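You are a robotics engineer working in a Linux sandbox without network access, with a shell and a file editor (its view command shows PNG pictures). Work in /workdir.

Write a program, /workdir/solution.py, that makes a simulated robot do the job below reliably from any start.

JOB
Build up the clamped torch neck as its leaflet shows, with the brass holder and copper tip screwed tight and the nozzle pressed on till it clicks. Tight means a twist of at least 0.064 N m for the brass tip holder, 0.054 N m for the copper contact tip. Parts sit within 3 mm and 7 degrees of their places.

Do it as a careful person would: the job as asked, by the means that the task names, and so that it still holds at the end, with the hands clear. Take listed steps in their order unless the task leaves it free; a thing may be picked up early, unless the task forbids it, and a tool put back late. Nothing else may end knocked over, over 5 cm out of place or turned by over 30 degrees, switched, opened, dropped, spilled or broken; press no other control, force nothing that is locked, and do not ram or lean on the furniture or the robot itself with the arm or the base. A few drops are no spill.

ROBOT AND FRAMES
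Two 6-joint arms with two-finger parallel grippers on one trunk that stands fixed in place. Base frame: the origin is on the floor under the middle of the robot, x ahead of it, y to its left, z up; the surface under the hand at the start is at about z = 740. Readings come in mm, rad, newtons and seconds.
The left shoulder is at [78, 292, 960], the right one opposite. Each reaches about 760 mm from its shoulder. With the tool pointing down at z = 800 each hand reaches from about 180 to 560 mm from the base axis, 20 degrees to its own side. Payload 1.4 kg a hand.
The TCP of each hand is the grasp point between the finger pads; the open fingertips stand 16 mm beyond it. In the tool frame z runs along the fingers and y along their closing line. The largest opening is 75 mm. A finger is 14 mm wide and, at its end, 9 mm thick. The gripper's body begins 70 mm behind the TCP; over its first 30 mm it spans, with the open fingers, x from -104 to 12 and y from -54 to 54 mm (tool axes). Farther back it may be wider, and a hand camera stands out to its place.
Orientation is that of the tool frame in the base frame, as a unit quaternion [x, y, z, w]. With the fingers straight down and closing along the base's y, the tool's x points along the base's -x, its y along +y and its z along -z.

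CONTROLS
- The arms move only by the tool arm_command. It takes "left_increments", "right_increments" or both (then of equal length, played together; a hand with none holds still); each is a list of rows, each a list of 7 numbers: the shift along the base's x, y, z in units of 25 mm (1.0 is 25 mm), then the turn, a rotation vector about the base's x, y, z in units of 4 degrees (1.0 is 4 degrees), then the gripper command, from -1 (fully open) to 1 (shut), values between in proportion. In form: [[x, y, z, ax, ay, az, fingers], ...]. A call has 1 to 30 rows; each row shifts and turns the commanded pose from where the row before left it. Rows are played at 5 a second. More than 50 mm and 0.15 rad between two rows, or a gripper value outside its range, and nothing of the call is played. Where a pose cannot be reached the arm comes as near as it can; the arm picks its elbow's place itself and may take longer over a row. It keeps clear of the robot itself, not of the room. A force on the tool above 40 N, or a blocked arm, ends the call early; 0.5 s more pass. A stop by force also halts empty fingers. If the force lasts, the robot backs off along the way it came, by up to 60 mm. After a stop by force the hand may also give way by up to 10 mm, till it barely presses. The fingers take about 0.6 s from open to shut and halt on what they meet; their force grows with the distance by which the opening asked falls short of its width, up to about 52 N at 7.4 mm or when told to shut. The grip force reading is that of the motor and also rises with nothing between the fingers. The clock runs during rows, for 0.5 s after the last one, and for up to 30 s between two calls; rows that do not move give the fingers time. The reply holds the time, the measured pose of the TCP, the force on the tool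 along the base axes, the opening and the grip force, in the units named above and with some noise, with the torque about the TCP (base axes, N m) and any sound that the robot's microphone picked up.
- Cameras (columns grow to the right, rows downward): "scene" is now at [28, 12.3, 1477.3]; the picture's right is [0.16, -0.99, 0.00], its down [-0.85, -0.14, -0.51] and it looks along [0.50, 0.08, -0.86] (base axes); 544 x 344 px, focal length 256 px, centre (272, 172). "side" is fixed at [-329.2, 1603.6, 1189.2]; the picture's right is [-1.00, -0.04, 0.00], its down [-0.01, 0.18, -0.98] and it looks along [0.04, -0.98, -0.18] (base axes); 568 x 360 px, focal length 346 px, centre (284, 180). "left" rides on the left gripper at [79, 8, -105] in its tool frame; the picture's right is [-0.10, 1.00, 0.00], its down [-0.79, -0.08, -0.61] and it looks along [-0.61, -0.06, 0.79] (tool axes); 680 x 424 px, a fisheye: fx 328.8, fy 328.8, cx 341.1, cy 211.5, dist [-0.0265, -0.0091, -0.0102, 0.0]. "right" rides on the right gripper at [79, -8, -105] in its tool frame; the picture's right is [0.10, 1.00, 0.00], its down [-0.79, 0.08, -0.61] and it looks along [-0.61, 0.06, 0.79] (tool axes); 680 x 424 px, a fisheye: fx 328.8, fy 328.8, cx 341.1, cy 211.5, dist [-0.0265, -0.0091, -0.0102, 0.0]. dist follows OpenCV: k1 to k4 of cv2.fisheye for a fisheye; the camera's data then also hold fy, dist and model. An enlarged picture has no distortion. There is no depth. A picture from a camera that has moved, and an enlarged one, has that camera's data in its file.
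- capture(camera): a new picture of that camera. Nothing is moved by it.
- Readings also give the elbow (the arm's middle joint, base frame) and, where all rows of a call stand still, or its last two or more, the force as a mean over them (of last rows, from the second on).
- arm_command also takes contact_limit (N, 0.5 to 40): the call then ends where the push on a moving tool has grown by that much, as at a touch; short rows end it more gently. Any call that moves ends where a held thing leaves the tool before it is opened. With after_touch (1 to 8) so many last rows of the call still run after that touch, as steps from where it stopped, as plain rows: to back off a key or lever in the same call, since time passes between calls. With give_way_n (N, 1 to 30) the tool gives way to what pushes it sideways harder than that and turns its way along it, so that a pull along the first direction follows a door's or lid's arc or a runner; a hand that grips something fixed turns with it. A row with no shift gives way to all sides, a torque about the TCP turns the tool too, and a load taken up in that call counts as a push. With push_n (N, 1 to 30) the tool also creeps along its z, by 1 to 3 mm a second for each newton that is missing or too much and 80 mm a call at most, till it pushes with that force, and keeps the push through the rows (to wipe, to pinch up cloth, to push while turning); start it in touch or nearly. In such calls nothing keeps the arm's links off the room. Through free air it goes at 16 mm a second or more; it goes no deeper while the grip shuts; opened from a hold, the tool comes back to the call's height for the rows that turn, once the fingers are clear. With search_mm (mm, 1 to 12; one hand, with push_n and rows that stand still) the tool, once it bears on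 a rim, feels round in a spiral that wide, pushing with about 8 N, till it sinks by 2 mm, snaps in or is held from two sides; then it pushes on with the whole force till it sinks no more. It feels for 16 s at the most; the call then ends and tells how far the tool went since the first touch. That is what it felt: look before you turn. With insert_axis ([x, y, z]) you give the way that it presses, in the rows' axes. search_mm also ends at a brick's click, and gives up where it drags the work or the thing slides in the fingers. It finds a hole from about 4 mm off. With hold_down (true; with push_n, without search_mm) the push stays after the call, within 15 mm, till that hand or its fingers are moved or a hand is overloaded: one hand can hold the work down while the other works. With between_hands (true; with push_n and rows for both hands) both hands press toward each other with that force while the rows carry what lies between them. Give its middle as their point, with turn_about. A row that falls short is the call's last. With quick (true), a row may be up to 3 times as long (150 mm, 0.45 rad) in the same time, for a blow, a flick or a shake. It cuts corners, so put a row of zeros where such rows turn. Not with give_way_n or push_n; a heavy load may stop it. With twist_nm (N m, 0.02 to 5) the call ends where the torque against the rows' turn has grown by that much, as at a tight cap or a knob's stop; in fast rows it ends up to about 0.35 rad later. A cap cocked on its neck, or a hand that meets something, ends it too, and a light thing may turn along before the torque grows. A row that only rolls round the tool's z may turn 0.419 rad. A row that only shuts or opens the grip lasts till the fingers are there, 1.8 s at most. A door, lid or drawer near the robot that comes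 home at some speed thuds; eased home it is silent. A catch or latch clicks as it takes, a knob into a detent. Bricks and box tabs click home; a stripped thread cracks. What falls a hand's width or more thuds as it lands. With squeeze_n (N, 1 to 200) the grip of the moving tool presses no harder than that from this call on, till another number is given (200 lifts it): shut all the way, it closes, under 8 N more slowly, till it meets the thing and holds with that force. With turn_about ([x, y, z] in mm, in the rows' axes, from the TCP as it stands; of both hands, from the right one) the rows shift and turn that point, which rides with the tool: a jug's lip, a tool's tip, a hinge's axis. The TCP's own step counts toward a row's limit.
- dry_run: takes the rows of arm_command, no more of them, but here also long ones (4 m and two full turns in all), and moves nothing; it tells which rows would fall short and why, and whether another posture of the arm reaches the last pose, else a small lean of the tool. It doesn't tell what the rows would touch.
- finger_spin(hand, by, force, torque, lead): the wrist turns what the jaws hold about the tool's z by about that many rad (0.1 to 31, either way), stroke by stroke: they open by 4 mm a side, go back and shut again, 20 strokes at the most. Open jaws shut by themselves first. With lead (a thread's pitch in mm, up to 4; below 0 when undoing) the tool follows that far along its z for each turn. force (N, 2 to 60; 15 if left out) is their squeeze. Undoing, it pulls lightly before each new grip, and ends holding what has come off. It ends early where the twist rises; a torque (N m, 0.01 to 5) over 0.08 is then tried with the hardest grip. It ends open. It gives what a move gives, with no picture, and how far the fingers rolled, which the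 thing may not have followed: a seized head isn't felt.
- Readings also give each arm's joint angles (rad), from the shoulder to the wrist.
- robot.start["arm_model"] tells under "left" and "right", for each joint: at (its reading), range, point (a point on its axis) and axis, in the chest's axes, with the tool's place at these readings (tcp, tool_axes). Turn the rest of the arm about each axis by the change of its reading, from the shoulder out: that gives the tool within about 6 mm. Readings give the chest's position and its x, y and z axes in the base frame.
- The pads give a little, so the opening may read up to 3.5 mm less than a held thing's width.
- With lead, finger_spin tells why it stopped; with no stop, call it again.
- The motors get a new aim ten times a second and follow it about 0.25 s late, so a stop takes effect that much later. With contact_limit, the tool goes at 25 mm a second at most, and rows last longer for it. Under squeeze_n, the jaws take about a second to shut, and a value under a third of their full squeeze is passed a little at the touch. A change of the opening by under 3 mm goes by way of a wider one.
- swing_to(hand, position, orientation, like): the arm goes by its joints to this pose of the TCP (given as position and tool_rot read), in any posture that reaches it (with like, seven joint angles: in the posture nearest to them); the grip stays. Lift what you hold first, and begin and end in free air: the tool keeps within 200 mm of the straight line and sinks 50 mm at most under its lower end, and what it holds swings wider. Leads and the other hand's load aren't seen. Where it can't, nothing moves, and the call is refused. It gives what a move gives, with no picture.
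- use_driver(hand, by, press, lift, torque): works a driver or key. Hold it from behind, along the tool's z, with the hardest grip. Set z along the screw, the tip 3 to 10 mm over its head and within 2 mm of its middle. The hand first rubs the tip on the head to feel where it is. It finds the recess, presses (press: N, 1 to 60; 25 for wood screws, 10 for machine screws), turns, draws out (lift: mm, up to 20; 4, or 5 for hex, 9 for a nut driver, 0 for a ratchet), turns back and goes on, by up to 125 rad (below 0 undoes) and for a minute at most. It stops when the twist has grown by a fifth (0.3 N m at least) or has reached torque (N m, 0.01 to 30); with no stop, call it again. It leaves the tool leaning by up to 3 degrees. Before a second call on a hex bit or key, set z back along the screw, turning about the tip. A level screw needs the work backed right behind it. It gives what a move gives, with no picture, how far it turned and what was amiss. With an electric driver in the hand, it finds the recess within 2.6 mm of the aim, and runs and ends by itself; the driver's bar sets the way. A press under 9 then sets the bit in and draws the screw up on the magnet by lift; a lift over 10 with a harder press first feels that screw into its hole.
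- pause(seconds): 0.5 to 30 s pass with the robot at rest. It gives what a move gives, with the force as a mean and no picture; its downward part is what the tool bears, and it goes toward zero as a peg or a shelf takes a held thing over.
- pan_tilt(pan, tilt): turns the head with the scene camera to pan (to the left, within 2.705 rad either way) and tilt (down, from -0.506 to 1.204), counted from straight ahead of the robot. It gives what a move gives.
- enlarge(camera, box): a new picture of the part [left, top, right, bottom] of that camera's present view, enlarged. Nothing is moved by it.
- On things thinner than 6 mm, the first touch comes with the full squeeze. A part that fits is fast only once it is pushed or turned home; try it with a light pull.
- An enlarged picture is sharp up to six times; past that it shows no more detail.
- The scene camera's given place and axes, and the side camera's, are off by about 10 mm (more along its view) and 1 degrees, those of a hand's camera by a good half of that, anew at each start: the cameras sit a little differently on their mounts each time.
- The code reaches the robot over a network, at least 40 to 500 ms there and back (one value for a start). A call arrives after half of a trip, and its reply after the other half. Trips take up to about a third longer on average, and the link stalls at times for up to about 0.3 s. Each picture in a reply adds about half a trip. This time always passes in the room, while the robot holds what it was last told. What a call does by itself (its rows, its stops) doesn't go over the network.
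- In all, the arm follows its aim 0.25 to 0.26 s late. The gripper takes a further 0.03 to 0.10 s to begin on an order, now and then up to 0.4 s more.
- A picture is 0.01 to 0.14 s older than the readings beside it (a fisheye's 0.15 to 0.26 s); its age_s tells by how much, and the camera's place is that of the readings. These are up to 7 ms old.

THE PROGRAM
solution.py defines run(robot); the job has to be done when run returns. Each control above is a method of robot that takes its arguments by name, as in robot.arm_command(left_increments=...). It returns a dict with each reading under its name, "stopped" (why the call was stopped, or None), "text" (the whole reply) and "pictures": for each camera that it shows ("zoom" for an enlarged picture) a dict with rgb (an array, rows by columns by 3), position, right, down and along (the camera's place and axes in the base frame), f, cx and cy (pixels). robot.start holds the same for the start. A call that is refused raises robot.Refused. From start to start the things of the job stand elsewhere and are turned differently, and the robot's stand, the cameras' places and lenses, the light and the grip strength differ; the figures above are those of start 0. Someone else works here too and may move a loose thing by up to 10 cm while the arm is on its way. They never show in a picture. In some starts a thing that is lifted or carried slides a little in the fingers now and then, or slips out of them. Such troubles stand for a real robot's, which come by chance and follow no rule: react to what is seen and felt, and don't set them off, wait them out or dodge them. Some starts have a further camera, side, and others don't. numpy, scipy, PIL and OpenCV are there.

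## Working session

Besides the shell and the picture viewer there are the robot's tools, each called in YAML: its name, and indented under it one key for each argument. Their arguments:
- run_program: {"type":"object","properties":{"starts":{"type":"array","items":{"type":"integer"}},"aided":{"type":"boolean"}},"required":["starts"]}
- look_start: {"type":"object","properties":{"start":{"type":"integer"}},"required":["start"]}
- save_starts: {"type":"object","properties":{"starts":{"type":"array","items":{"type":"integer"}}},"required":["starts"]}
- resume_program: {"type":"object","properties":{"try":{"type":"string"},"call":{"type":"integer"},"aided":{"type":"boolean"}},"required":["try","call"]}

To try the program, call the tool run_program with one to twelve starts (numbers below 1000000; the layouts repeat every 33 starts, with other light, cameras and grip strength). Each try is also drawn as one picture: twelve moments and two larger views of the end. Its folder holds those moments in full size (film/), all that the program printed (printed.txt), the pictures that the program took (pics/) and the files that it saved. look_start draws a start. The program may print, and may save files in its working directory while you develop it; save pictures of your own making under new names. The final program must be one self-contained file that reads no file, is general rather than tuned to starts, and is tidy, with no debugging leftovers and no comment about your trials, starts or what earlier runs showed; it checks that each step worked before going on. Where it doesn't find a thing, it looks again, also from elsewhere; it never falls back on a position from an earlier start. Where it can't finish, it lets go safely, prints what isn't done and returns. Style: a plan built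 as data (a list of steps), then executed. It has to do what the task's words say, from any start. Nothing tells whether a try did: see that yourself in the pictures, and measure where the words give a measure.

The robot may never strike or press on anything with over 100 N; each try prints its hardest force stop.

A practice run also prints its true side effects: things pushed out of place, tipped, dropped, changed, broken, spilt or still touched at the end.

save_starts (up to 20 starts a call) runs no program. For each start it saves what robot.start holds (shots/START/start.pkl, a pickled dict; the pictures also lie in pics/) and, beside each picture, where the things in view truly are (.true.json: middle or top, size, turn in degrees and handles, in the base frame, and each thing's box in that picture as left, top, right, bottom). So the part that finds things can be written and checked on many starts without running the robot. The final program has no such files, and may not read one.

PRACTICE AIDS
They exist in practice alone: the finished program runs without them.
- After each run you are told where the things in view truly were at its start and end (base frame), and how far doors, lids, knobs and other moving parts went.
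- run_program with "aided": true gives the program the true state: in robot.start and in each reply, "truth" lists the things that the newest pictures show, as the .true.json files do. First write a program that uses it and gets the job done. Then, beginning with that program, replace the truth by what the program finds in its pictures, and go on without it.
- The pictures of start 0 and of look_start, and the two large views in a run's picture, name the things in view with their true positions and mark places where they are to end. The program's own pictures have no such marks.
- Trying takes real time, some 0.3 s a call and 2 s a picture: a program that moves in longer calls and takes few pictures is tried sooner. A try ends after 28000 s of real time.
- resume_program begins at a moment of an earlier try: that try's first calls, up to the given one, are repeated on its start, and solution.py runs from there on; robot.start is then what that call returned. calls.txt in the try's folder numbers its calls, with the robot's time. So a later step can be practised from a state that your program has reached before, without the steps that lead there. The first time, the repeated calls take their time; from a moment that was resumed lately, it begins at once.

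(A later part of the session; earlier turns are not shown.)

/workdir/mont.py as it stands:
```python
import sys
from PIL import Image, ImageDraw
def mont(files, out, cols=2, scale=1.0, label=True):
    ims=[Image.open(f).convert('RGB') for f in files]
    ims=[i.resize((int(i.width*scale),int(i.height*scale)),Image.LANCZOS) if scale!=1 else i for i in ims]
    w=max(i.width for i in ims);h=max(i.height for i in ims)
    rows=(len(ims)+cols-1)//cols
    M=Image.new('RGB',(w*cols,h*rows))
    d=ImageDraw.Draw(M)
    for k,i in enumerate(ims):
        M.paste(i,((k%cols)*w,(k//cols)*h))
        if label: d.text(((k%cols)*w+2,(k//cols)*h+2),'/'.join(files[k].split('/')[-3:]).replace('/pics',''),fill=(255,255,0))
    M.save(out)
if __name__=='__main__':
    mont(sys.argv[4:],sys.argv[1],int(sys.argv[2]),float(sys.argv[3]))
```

View /workdir/v/a.png

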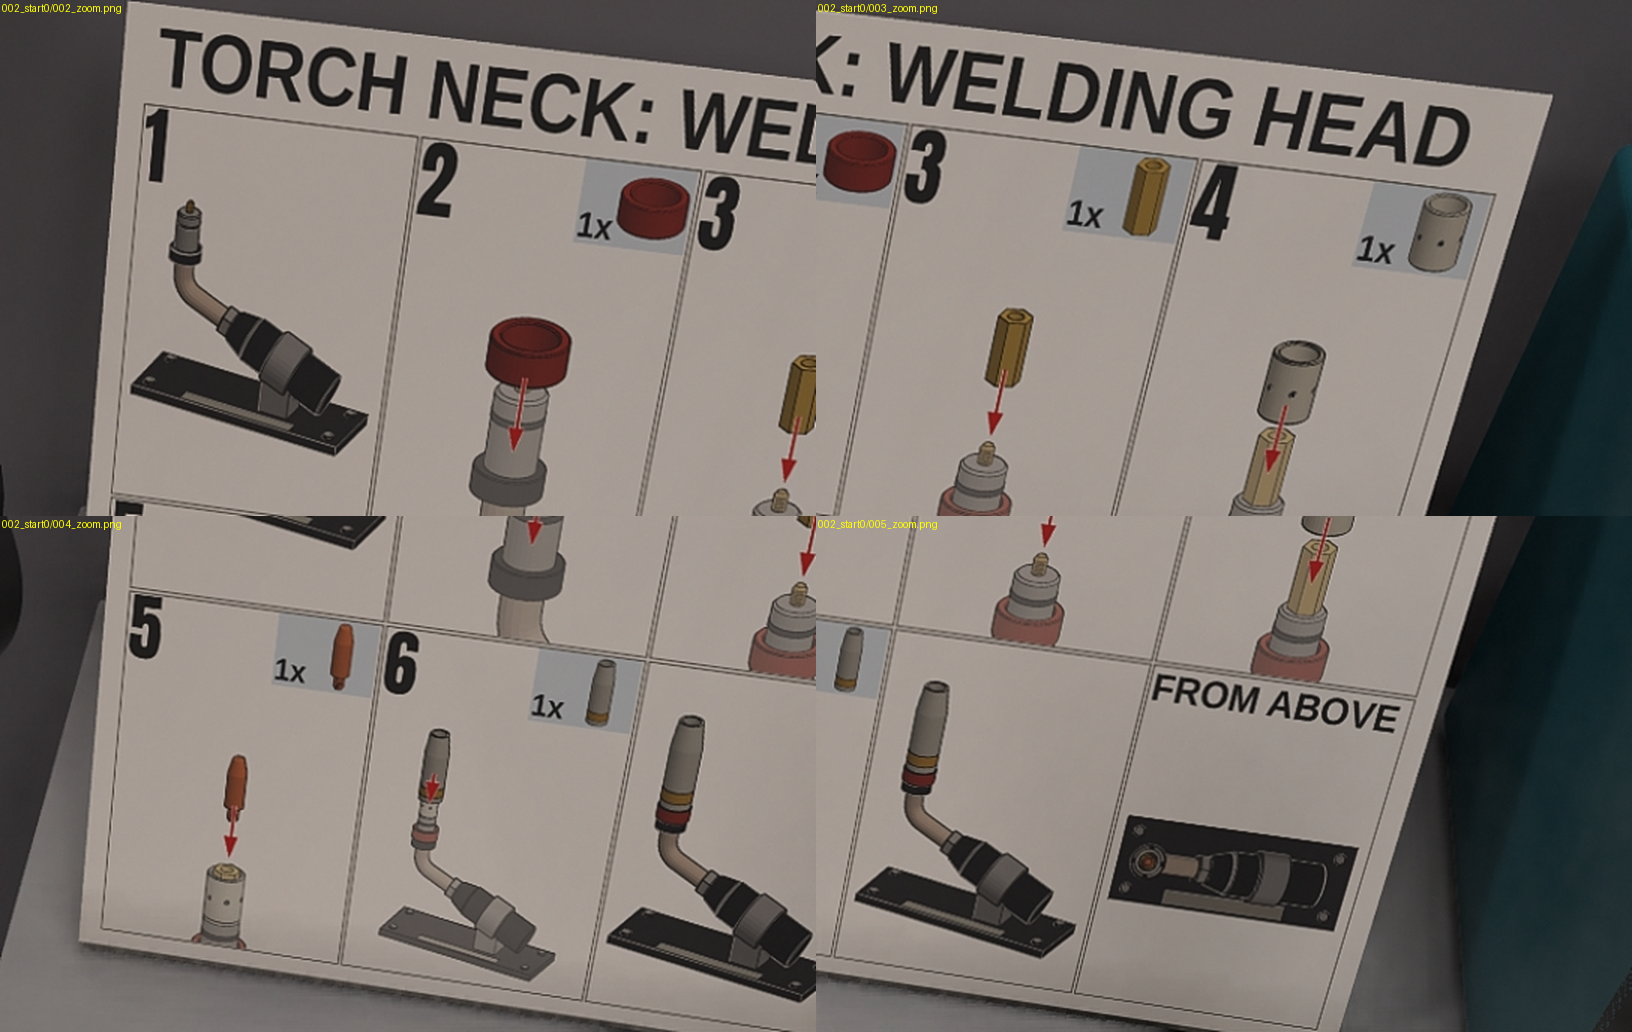

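View /workdir/v/b.png

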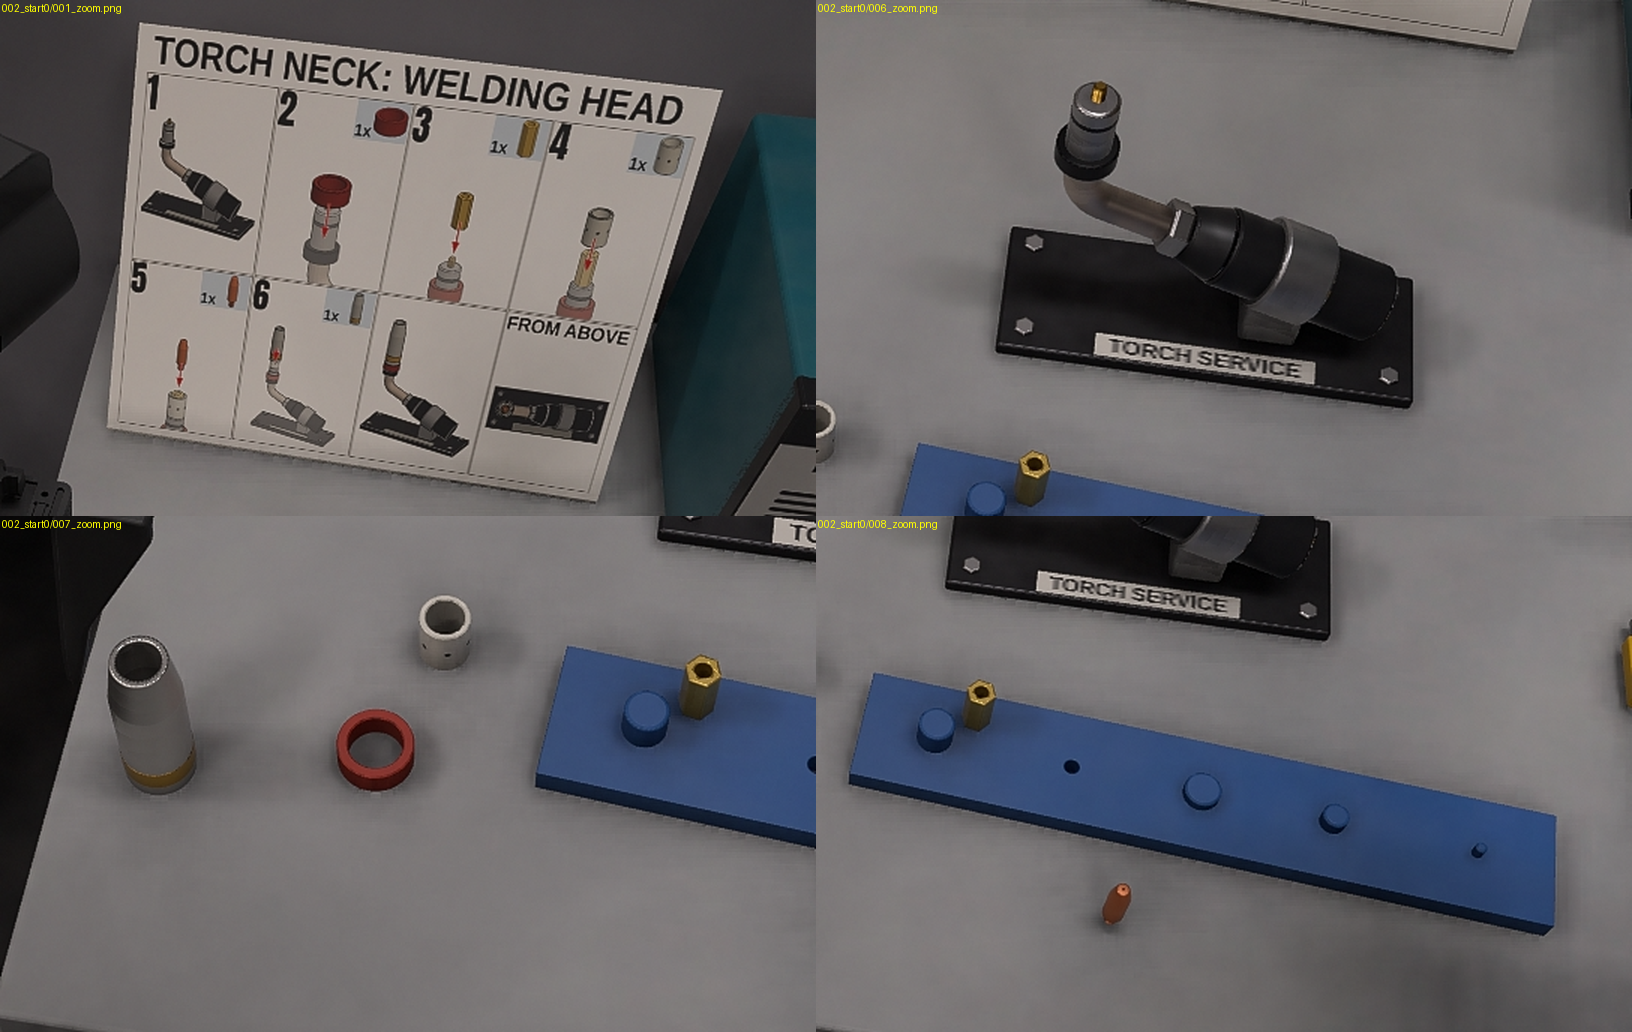

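```bash
cd /workdir; python3 mont.py v/a.png 3 1 shots/{1,2,3,4,5,6,7,8,9}/pics/000_scene.png; python3 mont.py v/b.png 3 1 shots/{10,11,12,13,14,15,16,17,18}/pics/000_scene.png
python3 - <<'EOF'
import pickle, json
for s in range(20):
    d=pickle.load(open(f'shots/{s}/start.pkl','rb'))
    th={}
    for c in ('scene','left','right','side'):
        try:
            for t in json.load(open(f'shots/{s}/pics/000_{c}.true.json'))['things']: th[t['name']]=t
        except FileNotFoundError: pass
    print(s, list(d['pictures']), d['left_position'], d['right_position'], d['chest position'], d['head pan, tilt'], d['pictures']['scene']['f'], d['pictures']['left']['f'])
    print('   ', ' | '.join(f"{n.split()[-1]} {t['centre']} t{t.get('tilt')}" for n,t in th.items() if 'plug' not in n and 'lead' not in n))
EOF
```

```text
0 ['scene', 'right', 'left', 'side'] [285.5, 174.7, 1025.5] [305.9, -300.1, 1025.4] [-0.1, 0.2, 959.8] [0.162, 1.037] 256.4 328.8
    ring [408.0, 93.0, 746.0] t0 | diffuser [459.0, 75.0, 752.0] t0 | holder [443.0, -22.0, 765.0] t0 | tip [357.0, -93.0, 757.0] t0 | nozzle [393.0, 172.0, 778.0] t0 | board [421.0, -129.0, 753.0] t0
1 ['scene', 'right', 'left', 'side'] [276.3, 187.3, 1025.5] [400.5, -299.9, 884.1] [-0.0, -0.1, 959.9] [-0.278, 0.99] 224.8 328.8
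    ring [404.0, 42.0, 758.0] t0 | diffuser [493.0, 102.0, 752.0] t0 | holder [356.0, 111.0, 753.0] t0 | tip [354.0, -200.0, 757.0] t0 | nozzle [385.0, 270.0, 778.0] t0 | board [427.0, 70.0, 753.0] t0
2 ['scene', 'right', 'left', 'side'] [298.5, 149.4, 1025.8] [261.6, -458.6, 1024.1] [-0.0, 0.1, 960.0] [0.396, 1.026] 244.9 328.8
    ring [322.0, 7.0, 746.0] t0 | diffuser [448.0, -128.0, 752.0] t0 | holder [483.0, -89.0, 753.0] t0 | tip [322.0, 208.0, 757.0] t0 | nozzle [470.0, 28.0, 778.0] t0 | board [404.0, 39.0, 753.0] t0
3 ['scene', 'right', 'left', 'side'] [259.0, 88.6, 1025.5] [308.4, -300.8, 1025.7] [0.0, 0.1, 959.9] [0.056, 1.044] 218.0 328.8
    ring [345.0, -116.0, 746.0] t0 | diffuser [326.0, 32.0, 752.0] t0 | holder [494.0, -77.0, 753.0] t0 | tip [362.0, -170.0, 757.0] t0 | nozzle [486.0, 16.0, 778.0] t0 | board [455.0, -63.0, 753.0] t0
4 ['scene', 'right', 'left', 'side'] [266.3, 451.1, 1025.6] [307.0, -300.6, 1025.9] [0.2, 0.2, 960.1] [0.127, 1.077] 211.0 328.8
    ring [327.0, -151.0, 746.0] t0 | diffuser [482.0, -207.0, 752.0] t0 | holder [333.0, 147.0, 753.0] t0 | tip [533.0, 55.0, 757.0] t0 | nozzle [427.0, 134.0, 778.0] t0 | board [406.0, -45.0, 753.0] t0
5 ['scene', 'right', 'left', 'side'] [314.8, 239.1, 1025.5] [262.0, -79.5, 1025.5] [-0.0, 0.0, 960.1] [0.302, 1.025] 280.9 328.8
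    ring [492.0, 225.0, 746.0] t0 | diffuser [492.0, 44.0, 752.0] t0 | holder [462.0, 100.0, 753.0] t0 | tip [441.0, -86.0, 757.0] t0 | nozzle [319.0, 116.0, 778.0] t0 | board [406.0, 155.0, 753.0] t0
6 ['scene', 'right', 'left', 'side'] [308.0, 298.6, 1024.3] [289.1, -170.6, 1025.3] [-0.1, 0.0, 959.9] [0.058, 1.058] 222.0 328.8
    ring [357.0, -151.0, 754.0] t44 | diffuser [309.0, 69.0, 752.0] t0 | holder [424.0, 60.0, 753.0] t0 | tip [339.0, -254.0, 757.0] t0 | nozzle [284.0, 152.0, 778.0] t0 | board [368.0, 16.0, 753.0] t0
7 ['scene', 'right', 'left', 'side'] [261.0, 83.0, 1025.7] [305.8, -301.0, 1024.2] [-0.1, 0.3, 960.1] [0.056, 1.049] 251.0 328.8
    ring [340.0, 24.0, 746.0] t0 | diffuser [472.0, -124.0, 752.0] t0 | holder [337.0, -213.0, 753.0] t0 | tip [355.0, 78.0, 757.0] t0 | nozzle [486.0, 99.0, 778.0] t0 | board [406.0, -45.0, 753.0] t0
8 ['scene', 'right', 'left', 'side'] [302.0, 142.0, 1025.9] [301.6, -143.3, 1025.8] [-0.0, 0.1, 959.9] [0.073, 1.073] 242.6 328.8
    ring [401.0, 63.0, 753.0] t37 | diffuser [371.0, 44.0, 750.0] t90 | holder [563.0, 71.0, 753.0] t0 | tip [291.0, -100.0, 757.0] t0 | nozzle [373.0, 113.0, 778.0] t0 | board [453.0, 71.0, 753.0] t0 | leaflet [647.0, -212.0, 873.0] t0
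9 ['scene', 'right', 'left', 'side'] [255.1, 96.9, 1025.6] [301.3, -143.5, 1025.7] [-0.1, 0.1, 960.2] [0.124, 1.082] 207.0 328.8
    ring [339.0, -51.0, 758.0] t0 | diffuser [577.0, 103.0, 752.0] t0 | holder [390.0, -112.0, 753.0] t0 | tip [337.0, -186.0, 757.0] t0 | nozzle [319.0, 43.0, 778.0] t0 | board [430.0, 58.0, 753.0] t0 | leaflet [676.0, -219.0, 873.0] t0
10 ['scene', 'right', 'left', 'side'] [264.9, 64.5, 1024.4] [292.3, -163.6, 1025.8] [0.1, -0.0, 960.2] [0.138, 1.091] 244.1 328.8
    ring [384.0, 208.0, 746.0] t0 | diffuser [427.0, -144.0, 752.0] t0 | holder [446.0, 76.0, 753.0] t0 | tip [283.0, -128.0, 757.0] t0 | nozzle [362.0, -200.0, 778.0] t0 | board [356.0, 5.0, 753.0] t0
11 ['scene', 'right', 'left', 'side'] [248.6, 471.2, 1023.6] [263.1, -72.7, 1025.5] [-0.1, -0.0, 960.0] [-0.274, 1.133] 205.2 328.8
    ring [542.0, 195.0, 746.0] t0 | diffuser [397.0, 74.0, 752.0] t0 | holder [417.0, -107.0, 765.0] t0 | nozzle [286.0, -25.0, 778.0] t0 | board [430.0, -61.0, 753.0] t0
12 ['scene', 'right', 'left', 'side'] [252.8, 105.2, 1025.6] [253.6, -100.3, 1025.8] [0.1, 0.1, 960.0] [-0.161, 1.052] 212.1 328.8
    ring [578.0, 41.0, 746.0] t0 | diffuser [465.0, -35.0, 752.0] t0 | holder [336.0, -61.0, 746.0] t90 | tip [418.0, 0.0, 757.0] t0 | nozzle [313.0, 69.0, 778.0] t0 | board [375.0, 37.0, 753.0] t0 | leaflet [617.0, -199.0, 873.0] t0
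13 ['scene', 'right', 'left', 'side'] [308.0, 299.4, 1025.7] [254.4, -352.3, 1025.5] [-0.0, 0.0, 960.1] [-0.326, 1.014] 271.5 328.8
    ring [260.0, -447.0, 746.0] t0 | diffuser [388.0, -110.0, 752.0] t0 | holder [525.0, -177.0, 753.0] t0 | tip [523.0, -245.0, 757.0] t0 | nozzle [362.0, -331.0, 778.0] t0 | board [361.0, -213.0, 753.0] t0 | leaflet [619.0, -490.0, 873.0] t0
14 ['scene', 'right', 'left', 'side'] [244.9, 479.4, 1026.4] [389.3, -221.0, 884.5] [0.2, 0.0, 960.0] [0.159, 1.066] 207.7 328.8
    ring [575.0, 217.0, 746.0] t0 | diffuser [311.0, -51.0, 752.0] t0 | holder [498.0, -65.0, 753.0] t0 | tip [494.0, 187.0, 757.0] t0 | nozzle [379.0, 82.0, 778.0] t0 | board [467.0, 35.0, 753.0] t0 | leaflet [708.0, -227.0, 873.0] t0
15 ['scene', 'right', 'left', 'side'] [284.1, 176.6, 1025.5] [399.1, -301.2, 884.4] [0.1, 0.0, 960.2] [-0.133, 1.068] 238.9 328.8
    ring [273.0, -4.0, 746.0] t0 | diffuser [443.0, 19.0, 752.0] t0 | holder [343.0, 18.0, 765.0] t0 | tip [492.0, 142.0, 757.0] t0 | nozzle [409.0, 127.0, 778.0] t0 | board [346.0, 60.0, 753.0] t0 | leaflet [675.0, 62.0, 873.0] t0
16 ['scene', 'right', 'left', 'side'] [253.0, 303.6, 1025.6] [399.3, -301.0, 884.3] [0.1, -0.1, 960.0] [0.777, 0.932] 280.0 328.8
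    ring [262.0, 278.0, 746.0] t0 | diffuser [332.0, 432.0, 752.0] t0 | holder [389.0, 335.0, 753.0] t0 | tip [192.0, 368.0, 757.0] t0 | nozzle [361.0, 288.0, 790.0] t0 | board [319.0, 326.0, 753.0] t0
17 ['scene', 'right', 'left', 'side'] [251.8, 104.5, 1025.7] [278.4, -183.4, 1025.6] [-0.1, 0.0, 960.0] [-0.305, 1.068] 221.2 328.8
    ring [506.0, -177.0, 746.0] t0 | diffuser [355.0, 120.0, 752.0] t0 | holder [451.0, 83.0, 753.0] t0 | tip [308.0, -1.0, 757.0] t0 | nozzle [353.0, -200.0, 778.0] t0 | board [406.0, 5.0, 753.0] t0
18 ['scene', 'right', 'left', 'side'] [309.3, 246.3, 1025.7] [399.6, -300.8, 884.5] [0.0, -0.1, 960.1] [0.45, 1.141] 215.1 328.8
    ring [345.0, 268.0, 746.0] t0 | diffuser [283.0, -74.0, 752.0] t0 | holder [341.0, -14.0, 746.0] t90 | tip [464.0, 254.0, 757.0] t0 | nozzle [450.0, 165.0, 778.0] t0 | board [383.0, 14.0, 753.0] t0
19 ['scene', 'right', 'left', 'side'] [297.6, 151.2, 1025.8] [248.5, -115.2, 1025.4] [-0.2, 0.0, 960.0] [0.077, 1.026] 248.2 328.8
    ring [364.0, 28.0, 746.0] t0 | diffuser [410.0, -143.0, 752.0] t0 | holder [553.0, 55.0, 753.0] t0 | tip [452.0, 124.0, 757.0] t0 | nozzle [519.0, 123.0, 790.0] t0 | board [467.0, 35.0, 753.0] t0
```

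View /workdir/v/a.png

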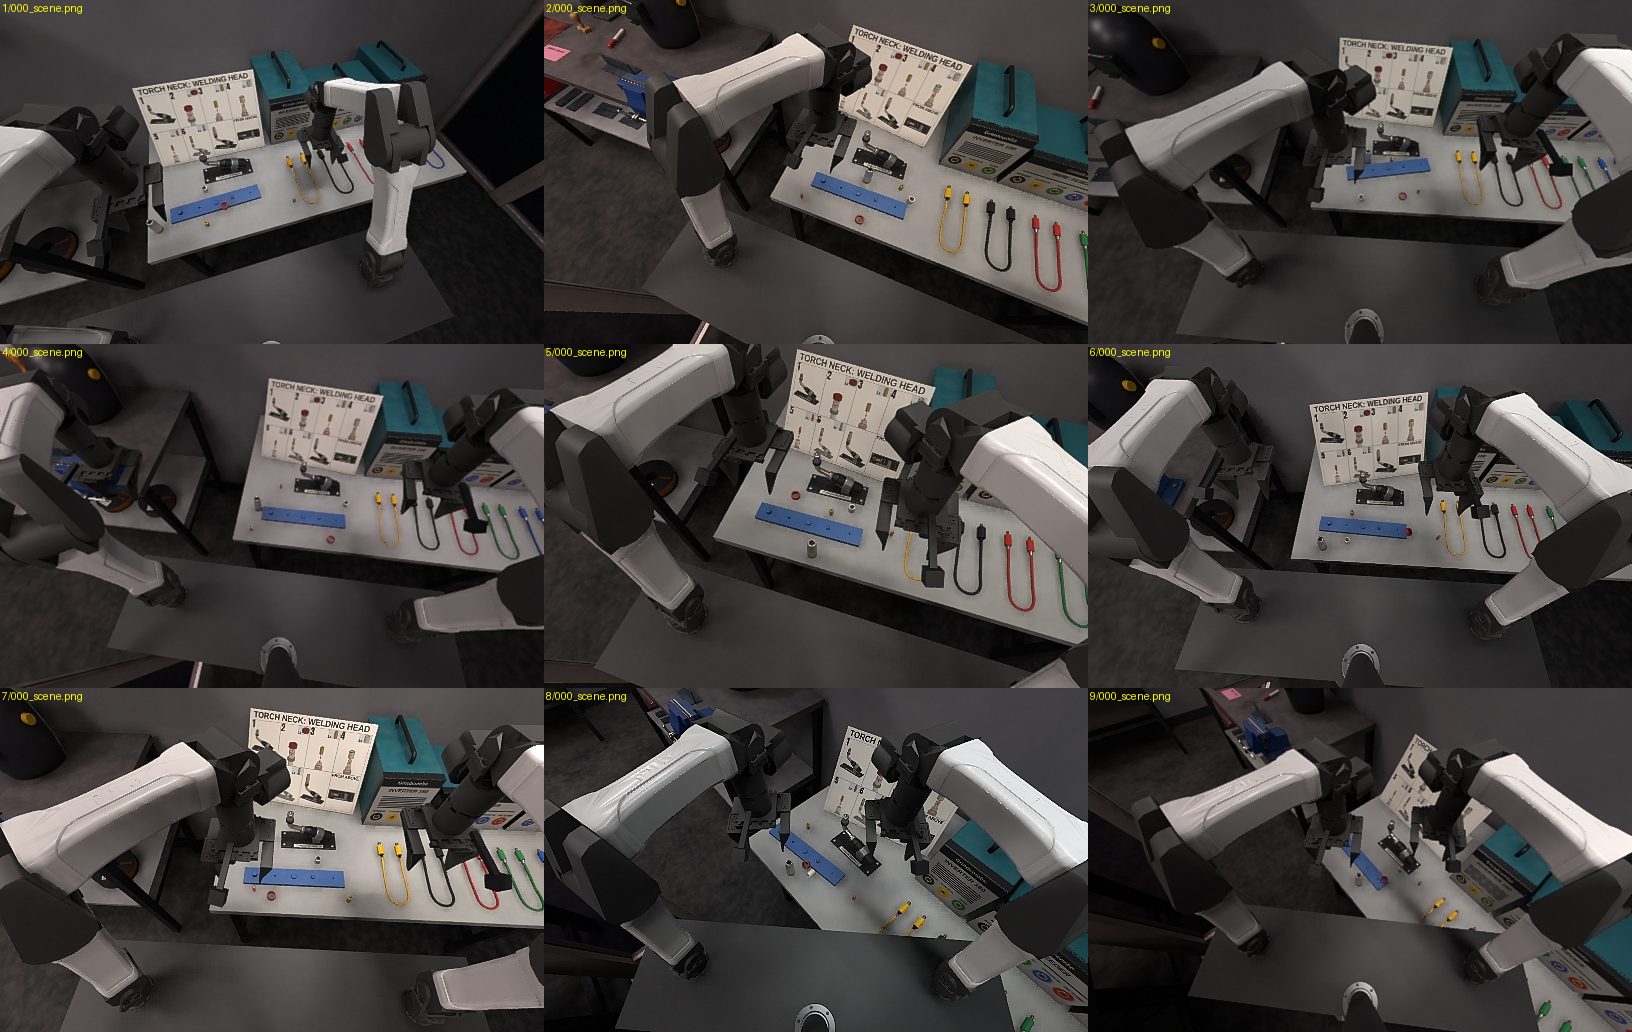

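View /workdir/v/b.png

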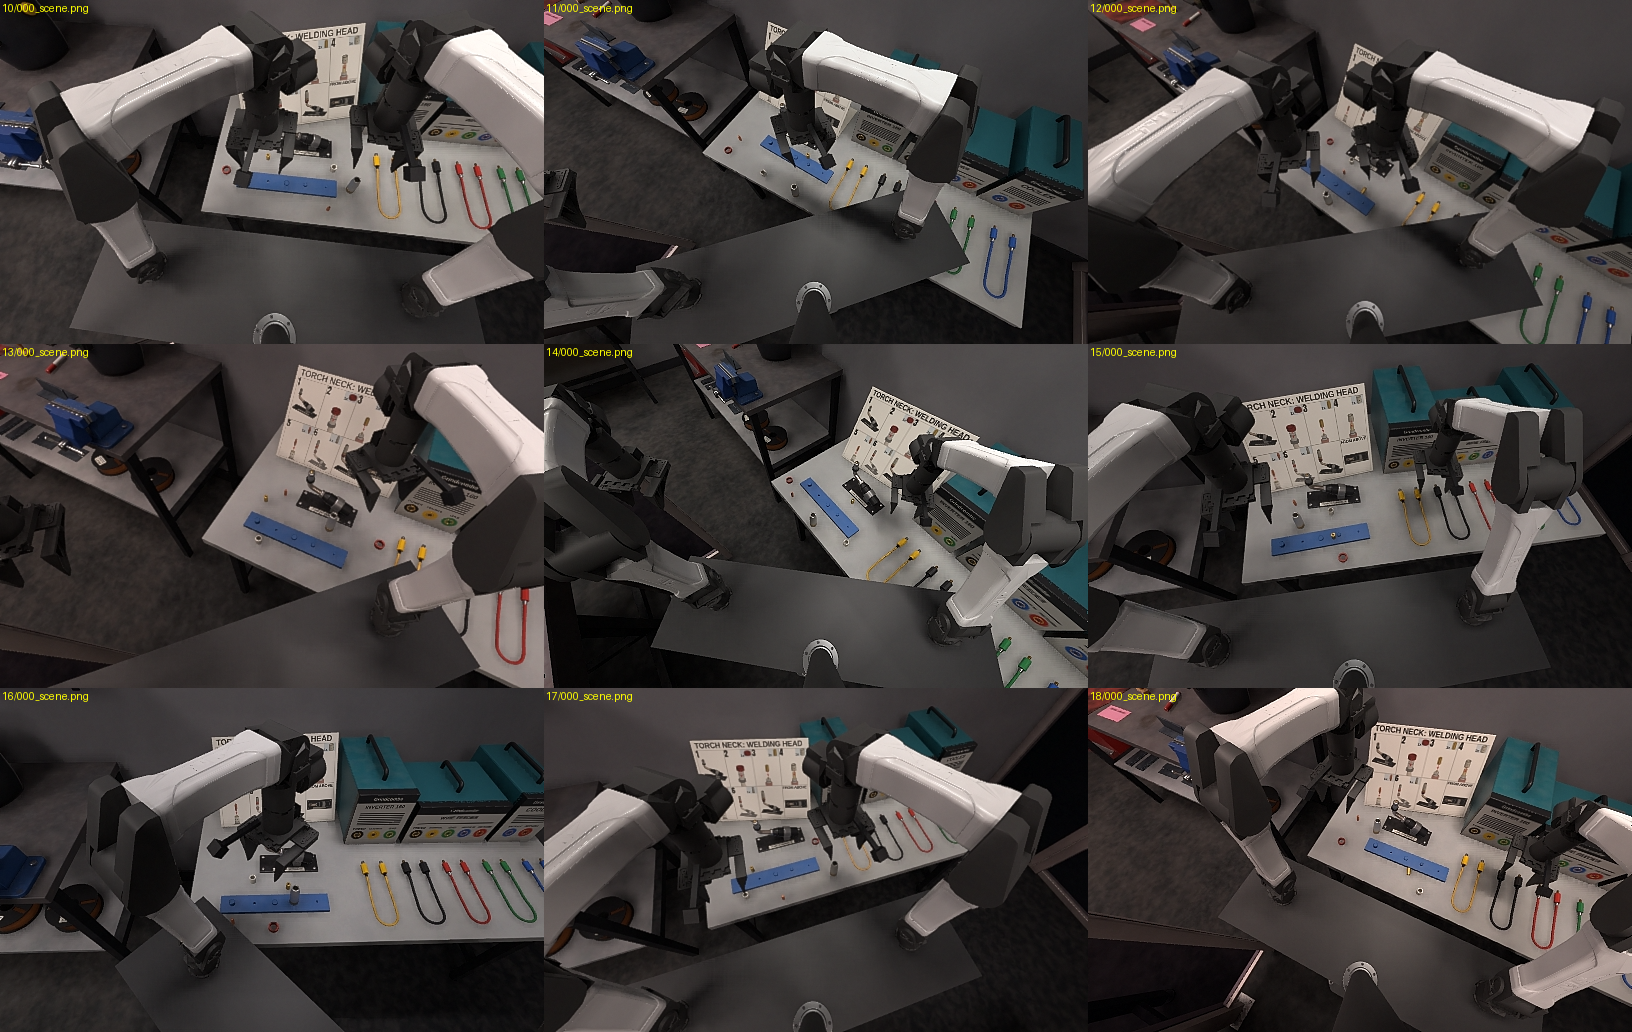

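```bash
cd /workdir
python3 - <<'EOF'
import pickle, numpy as np
from PIL import Image
d=pickle.load(open('shots/0/start.pkl','rb'))
Image.fromarray(d['pictures']['right']['rgb']).crop((400,150,600,330)).resize((1000,900),Image.LANCZOS).save('v/a.png')
print(d.keys())
for s in range(20):
    d=pickle.load(open(f'shots/{s}/start.pkl','rb'))
    print(s,[ (k,np.round(v['position'])) for k,v in d['pictures'].items() if k in('scene','side')])
EOF
```

```text
dict_keys(['stopped', 'text', 'time', 'left_position', 'left_tool_rot', 'left_force', 'left_wrist_torque', 'left_finger_gap', 'left_grasp_force', 'left_joint angles', 'left_elbow', 'right_position', 'right_tool_rot', 'right_force', 'right_wrist_torque', 'right_finger_gap', 'right_grasp_force', 'right_joint angles', 'right_elbow', 'chest position', 'chest axes', 'head pan, tilt', 'pictures', 'arm_model'])
0 [('scene', array([  28.,   12., 1477.])), ('side', array([-329., 1604., 1189.]))]
1 [('scene', array([  30.,  -22., 1481.])), ('side', array([-180., 1579., 1284.]))]
2 [('scene', array([  24.,   29., 1478.])), ('side', array([ 422., -630., 2116.]))]
3 [('scene', array([  28.,    4., 1477.])), ('side', array([-517., 1784., 1690.]))]
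4 [('scene', array([  25.,    9., 1474.])), ('side', array([ -413., -1530.,  1665.]))]
5 [('scene', array([  26.,   23., 1478.])), ('side', array([ 190., 1637., 1394.]))]
6 [('scene', array([  27.,    4., 1476.])), ('side', array([  134., -1163.,  1419.]))]
7 [('scene', array([  28.,    4., 1476.])), ('side', array([-241., 1546., 1441.]))]
8 [('scene', array([  26.,    5., 1475.])), ('side', array([ 478., 2396., 1425.]))]
9 [('scene', array([  25.,    9., 1474.])), ('side', array([1427., 1790., 1318.]))]
10 [('scene', array([  24.,   10., 1473.])), ('side', array([  243., -1133.,  1329.]))]
11 [('scene', array([  19.,  -18., 1470.])), ('side', array([ 923., 2665., 1316.]))]
12 [('scene', array([  27.,  -12., 1476.])), ('side', array([1081., 2064., 1436.]))]
13 [('scene', array([  27.,  -25., 1479.])), ('side', array([ 763., 1631., 1197.]))]
14 [('scene', array([  26.,   12., 1475.])), ('side', array([1065.,   11., 1904.]))]
15 [('scene', array([  26.,  -10., 1475.])), ('side', array([ 463., 1348., 1200.]))]
16 [('scene', array([  13.,   58., 1486.])), ('side', array([ 948., -958., 1438.]))]
17 [('scene', array([  23.,  -22., 1475.])), ('side', array([  64., 1512., 1556.]))]
18 [('scene', array([  14.,   29., 1470.])), ('side', array([ 339., 1471., 1322.]))]
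19 [('scene', array([  30.,    6., 1478.])), ('side', array([1424., 1654., 1679.]))]
```

View /workdir/v/a.png

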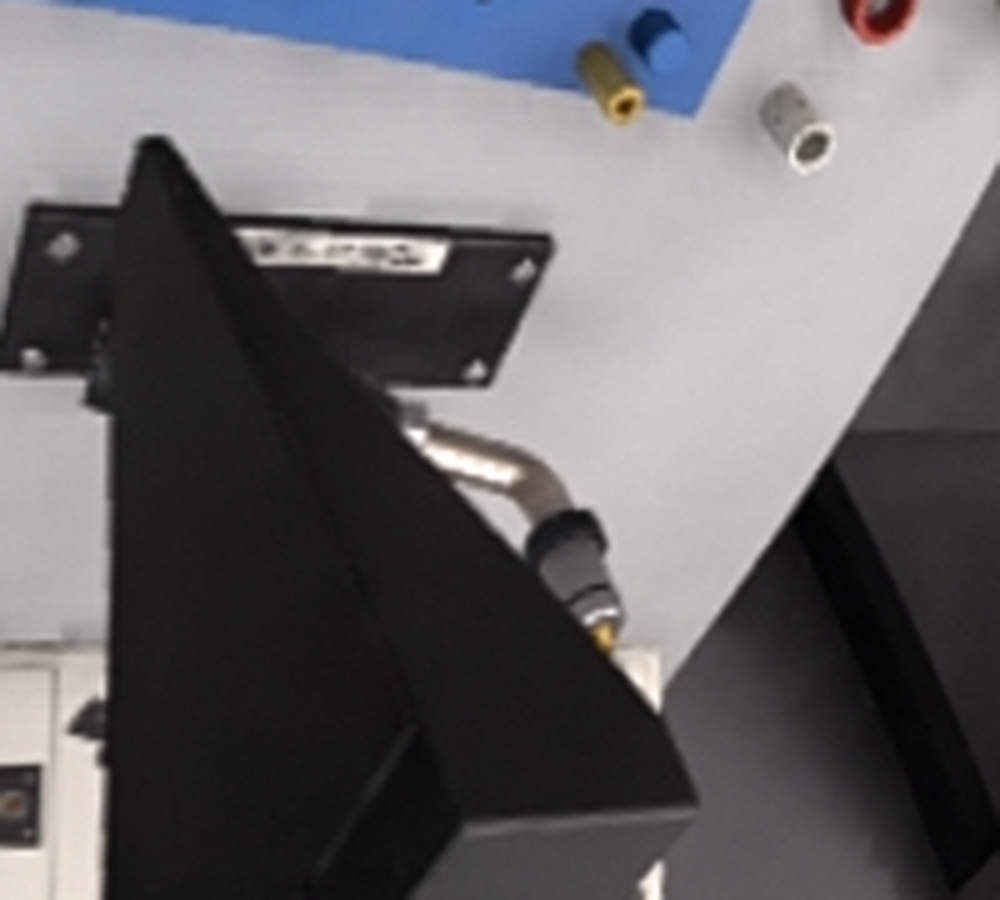

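```bash
cd /workdir; cat > geo.py <<'EOF'
import numpy as np, json
from scipy.spatial.transform import Rotation as Rot
def camR(p): return np.array([p['right'],p['down'],p['along']],float).T
def ray(p,u,v):
    x=(u-p['cx'])/p['f']; y=(v-p['cy'])/p.get('fy',p['f'])
    if p.get('model')=='fisheye':
        td=np.hypot(x,y); t=td; k=p['dist']
        for _ in range(20): t=td/(1+k[0]*t**2+k[1]*t**4+k[2]*t**6+k[3]*t**8)
        d=np.array([np.sin(t)*x/td,np.sin(t)*y/td,np.cos(t)])
    else: d=np.array([x,y,1.]); d/=np.linalg.norm(d)
    return camR(p)@d
def tri(rays):
    A=np.zeros((3,3));b=np.zeros(3)
    for o,d in rays:
        M=np.eye(3)-np.outer(d,d);A+=M;b+=M@o
    X=np.linalg.solve(A,b)
    return X,[np.linalg.norm(np.cross(X-o,d)) for o,d in rays]
EOF
python3 - <<'EOF'
from geo import *
a=json.load(open('runs/002_start0/pics/006_zoom.json'));b=json.load(open('start0/pics/000_right.json'))
print(tri([(np.array(a['position']),ray(a,189,58)),(np.array(b['position']),ray(b,520.6,277.5))]))
print(tri([(np.array(a['position']),ray(a,(1024-816)/1.5,326/1.5)),(np.array(b['position']),ray(b,505,204))]))
print(tri([(np.array(a['position']),ray(a,(1034-816)/1.5,242/1.5)),(np.array(b['position']),ray(b,495.4,224.4))]))
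print(tri([(np.array(a['position']),ray(a,(1388-816)/1.5,376/1.5)),(np.array(b['position']),ray(b,412.6,199))]))
print(tri([(np.array(a['position']),ray(a,(1034-816)/1.5,463/1.5)),(np.array(b['position']),ray(b,524.6,171))]))
EOF
cat > solution.py <<'EOF'
import numpy as np, os, time, sys
def run(robot):
    print(os.getcwd(), sys.version, os.path.exists('/workdir/geo.py'), [m for m in dir(robot) if not m.startswith('_')])
    t=time.time()
    r=robot.arm_command(right_increments=[[0.2,0.8,0,0,0,0,-1]]*12, left_increments=[[0,0.4,0,0,0,0,-1]]*12)
    print(time.time()-t, r['text'], list(r['pictures']), type(r['pictures']))
    for tgt in ([540,-25,900],[520,-25,900],[500,-25,900],[480,-25,900]):
        d=(np.array(tgt)-r['right_position'])/25
        for yaw in (0,45,90,-45,-90):
            q=robot.dry_run(right_increments=[[*d,0,0,yaw/4,-1]])
            print(tgt,yaw,q['text'])
    print(q)
    t=time.time()
    r=robot.capture(camera='right'); print(time.time()-t,r['text'],list(r['pictures']))
    t=time.time()
    r=robot.enlarge(camera='right',box=[240,130,440,330]); print(time.time()-t,r['text'],list(r['pictures']))
    print({k:v for k,v in r['pictures']['zoom'].items() if k!='rgb'},r['pictures']['zoom']['rgb'].shape)
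    r=robot.arm_command(right_increments=[[0,0,0,0,0,0,1]]*4)
    print(r['text'])
    r=robot.capture(camera='right')
    r=robot.pause(seconds=0.5); print(r['text'],list(r.get('pictures',[])))
    r=robot.pan_tilt(pan=0,tilt=0.9); print(r['text'],list(r.get('pictures',[])))
EOF
```

```text
(array([542.29235333, -22.01626045, 878.28620924]), [np.float64(24.474603295162144), np.float64(24.474245442682445)])
(array([505.28666953, -12.17766588, 753.63340821]), [np.float64(26.472806951548172), np.float64(26.472390216514082)])
(array([552.76791861, -10.84128042, 751.17279885]), [np.float64(28.440115315489464), np.float64(28.439673891189766)])
(array([ 506.33312482, -174.64412921,  757.07127607]), [np.float64(23.032798269100844), np.float64(23.03262006181095)])
(array([422.4792422 , -23.86947639, 781.04077559]), [np.float64(22.261526784058784), np.float64(22.26118233688728)])
```

run_program:
  starts: [0]
  aided: true

```text
start 0: the program ran to its end; ended at 10 s after 27 calls; force stops 0; side effects: none; picture: runs/003_start0/film.png
truly, at the start (base frame, mm): insulator ring middle [408.0, 93.0, 746.0], turned -136.0 degrees; gas diffuser middle [459.0, 75.0, 752.0], turned -45.0 degrees; brass tip holder middle [443.0, -22.0, 765.0], turned -133.0 degrees; copper contact tip middle [357.0, -93.0, 757.0], turned 73.0 degrees; conical nozzle middle [393.0, 172.0, 778.0], turned 147.0 degrees; yellow control lead middle [407.0, -370.0, 745.0]; blue peg board middle [421.0, -129.0, 753.0], turned -94.0 degrees; yellow plug middle [523.0, -340.0, 749.0], turned -90.0 degrees; black power lead middle [408.0, -505.0, 746.0]; yellow plug middle [523.0, -400.0, 749.0], turned -90.0 degrees; black plug middle [523.0, -475.0, 751.0], turned -90.0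 degrees; black plug middle [523.0, -535.0, 751.0], turned -90.0 degrees
truly, at the end (base frame, mm): insulator ring middle [408.0, 93.0, 746.0], turned -136.0 degrees; gas diffuser middle [459.0, 75.0, 752.0], turned -45.0 degrees; brass tip holder middle [443.0, -22.0, 765.0], turned -133.0 degrees; copper contact tip middle [357.0, -93.0, 757.0], turned 73.0 degrees; conical nozzle middle [393.0, 172.0, 778.0], turned 147.0 degrees; blue peg board middle [421.0, -129.0, 753.0], turned -94.0 degrees; yellow control lead middle [407.0, -370.0, 745.0]; yellow plug middle [523.0, -340.0, 749.0], turned -90.0 degrees; yellow plug middle [523.0, -400.0, 749.0], turned -90.0 degrees; black power lead middle [408.0, -505.0, 746.0]; black plug middle [523.0, -475.0, 751.0], turned -90.0 degrees
7943]), 'f': 1025.6, 'cx': 344.0, 'cy': 273.0, 'age_s': 0.242} (680, 680, 3)
time: 7.2
left_position: [284.4, 234.5, 1025.5]
left_tool_rot: [0.0, 1.0, 0.003, -0.001]
left_force: [2.0, -0.6, 0.6]
left_mean force: [1.5, -0.68, 0.68]
left_wrist_torque: [0.05, 0.02, 0.0]
left_finger_gap: 74.9
left_grasp_force: 0.0
left_joint angles: [0.243, 0.031, 0.0, 1.613, 1.501, 1.576, 0.241]
left_elbow: [89.0, 295.2, 1224.3]
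right_position: [332.7, -190.7, 1024.0]
right_tool_rot: [-0.001, 1.0, 0.001, -0.004]
right_force: [-0.4, -1.0, 0.1]
right_mean force: [0.0, 0.34, -0.08]
right_wrist_torque: [-0.01, 0.0, -0.03]
right_finger_gap: 0.0
right_grasp_force: 39.8
right_joint angles: [0.33, 0.265, 0.0, 1.349, 1.532, 1.566, 0.328]
right_elbow: [142.8, -268.8, 1212.1]
right joints allow a turn about the tool's z of: [1.745, -2.443]
chest position: [-0.1, 0.1, 959.8]
chest axes: [[1.0, 0.0, 0.0], [0.0, 1.0, 0.0], [0.0, 0.0, 1.0]]
head pan, tilt: [0.162, 1.037]
time: 8.6
left_position: [284.4, 234.5, 1025.5]
left_tool_rot: [0.0, 1.0, 0.003, -0.001]
left_force: [0.4, -1.7, 0.4]
left_mean force: [1.59, -0.74, 0.75]
left_wrist_torque: [0.0, 0.04, 0.0]
left_finger_gap: 74.9
left_grasp_force: 0.1
left_joint angles: [0.243, 0.031, 0.0, 1.613, 1.501, 1.576, 0.241]
left_elbow: [89.0, 295.2, 1224.3]
right_position: [332.7, -190.6, 1024.0]
right_tool_rot: [-0.001, 1.0, 0.002, -0.004]
right_force: [0.3, 0.5, -0.4]
right_mean force: [-0.5, 0.02, -0.71]
right_wrist_torque: [-0.01, 0.02, 0.02]
right_finger_gap: 0.0
right_grasp_force: 40.5
right_joint angles: [0.33, 0.265, 0.0, 1.349, 1.532, 1.566, 0.328]
right_elbow: [142.8, -268.8, 1212.1]
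chest position: [-0.1, 0.1, 959.8]
chest axes: [[1.0, 0.0, 0.0], [0.0, 1.0, 0.0], [0.0, 0.0, 1.0]]
head pan, tilt: [0.162, 1.037] []
time: 9.8
left_position: [284.4, 234.5, 1025.5]
left_tool_rot: [0.0, 1.0, 0.003, -0.001]
left_force: [0.2, -1.1, 1.0]
left_wrist_torque: [0.04, 0.02, 0.03]
left_finger_gap: 74.9
left_grasp_force: 0.0
left_joint angles: [0.243, 0.031, 0.0, 1.613, 1.501, 1.576, 0.241]
left_elbow: [89.0, 295.2, 1224.3]
right_position: [332.7, -190.6, 1024.1]
right_tool_rot: [-0.001, 1.0, 0.002, -0.004]
right_force: [0.0, 0.6, -0.1]
right_wrist_torque: [-0.02, 0.01, 0.03]
right_finger_gap: 0.0
right_grasp_force: 39.8
right_joint angles: [0.33, 0.265, 0.0, 1.349, 1.532, 1.566, 0.328]
right_elbow: [142.8, -268.8, 1212.1]
chest position: [-0.1, 0.1, 959.8]
chest axes: [[1.0, 0.0, 0.0], [0.0, 1.0, 0.0], [0.0, 0.0, 1.0]]
head pan, tilt: [0.0, 0.901] []
```

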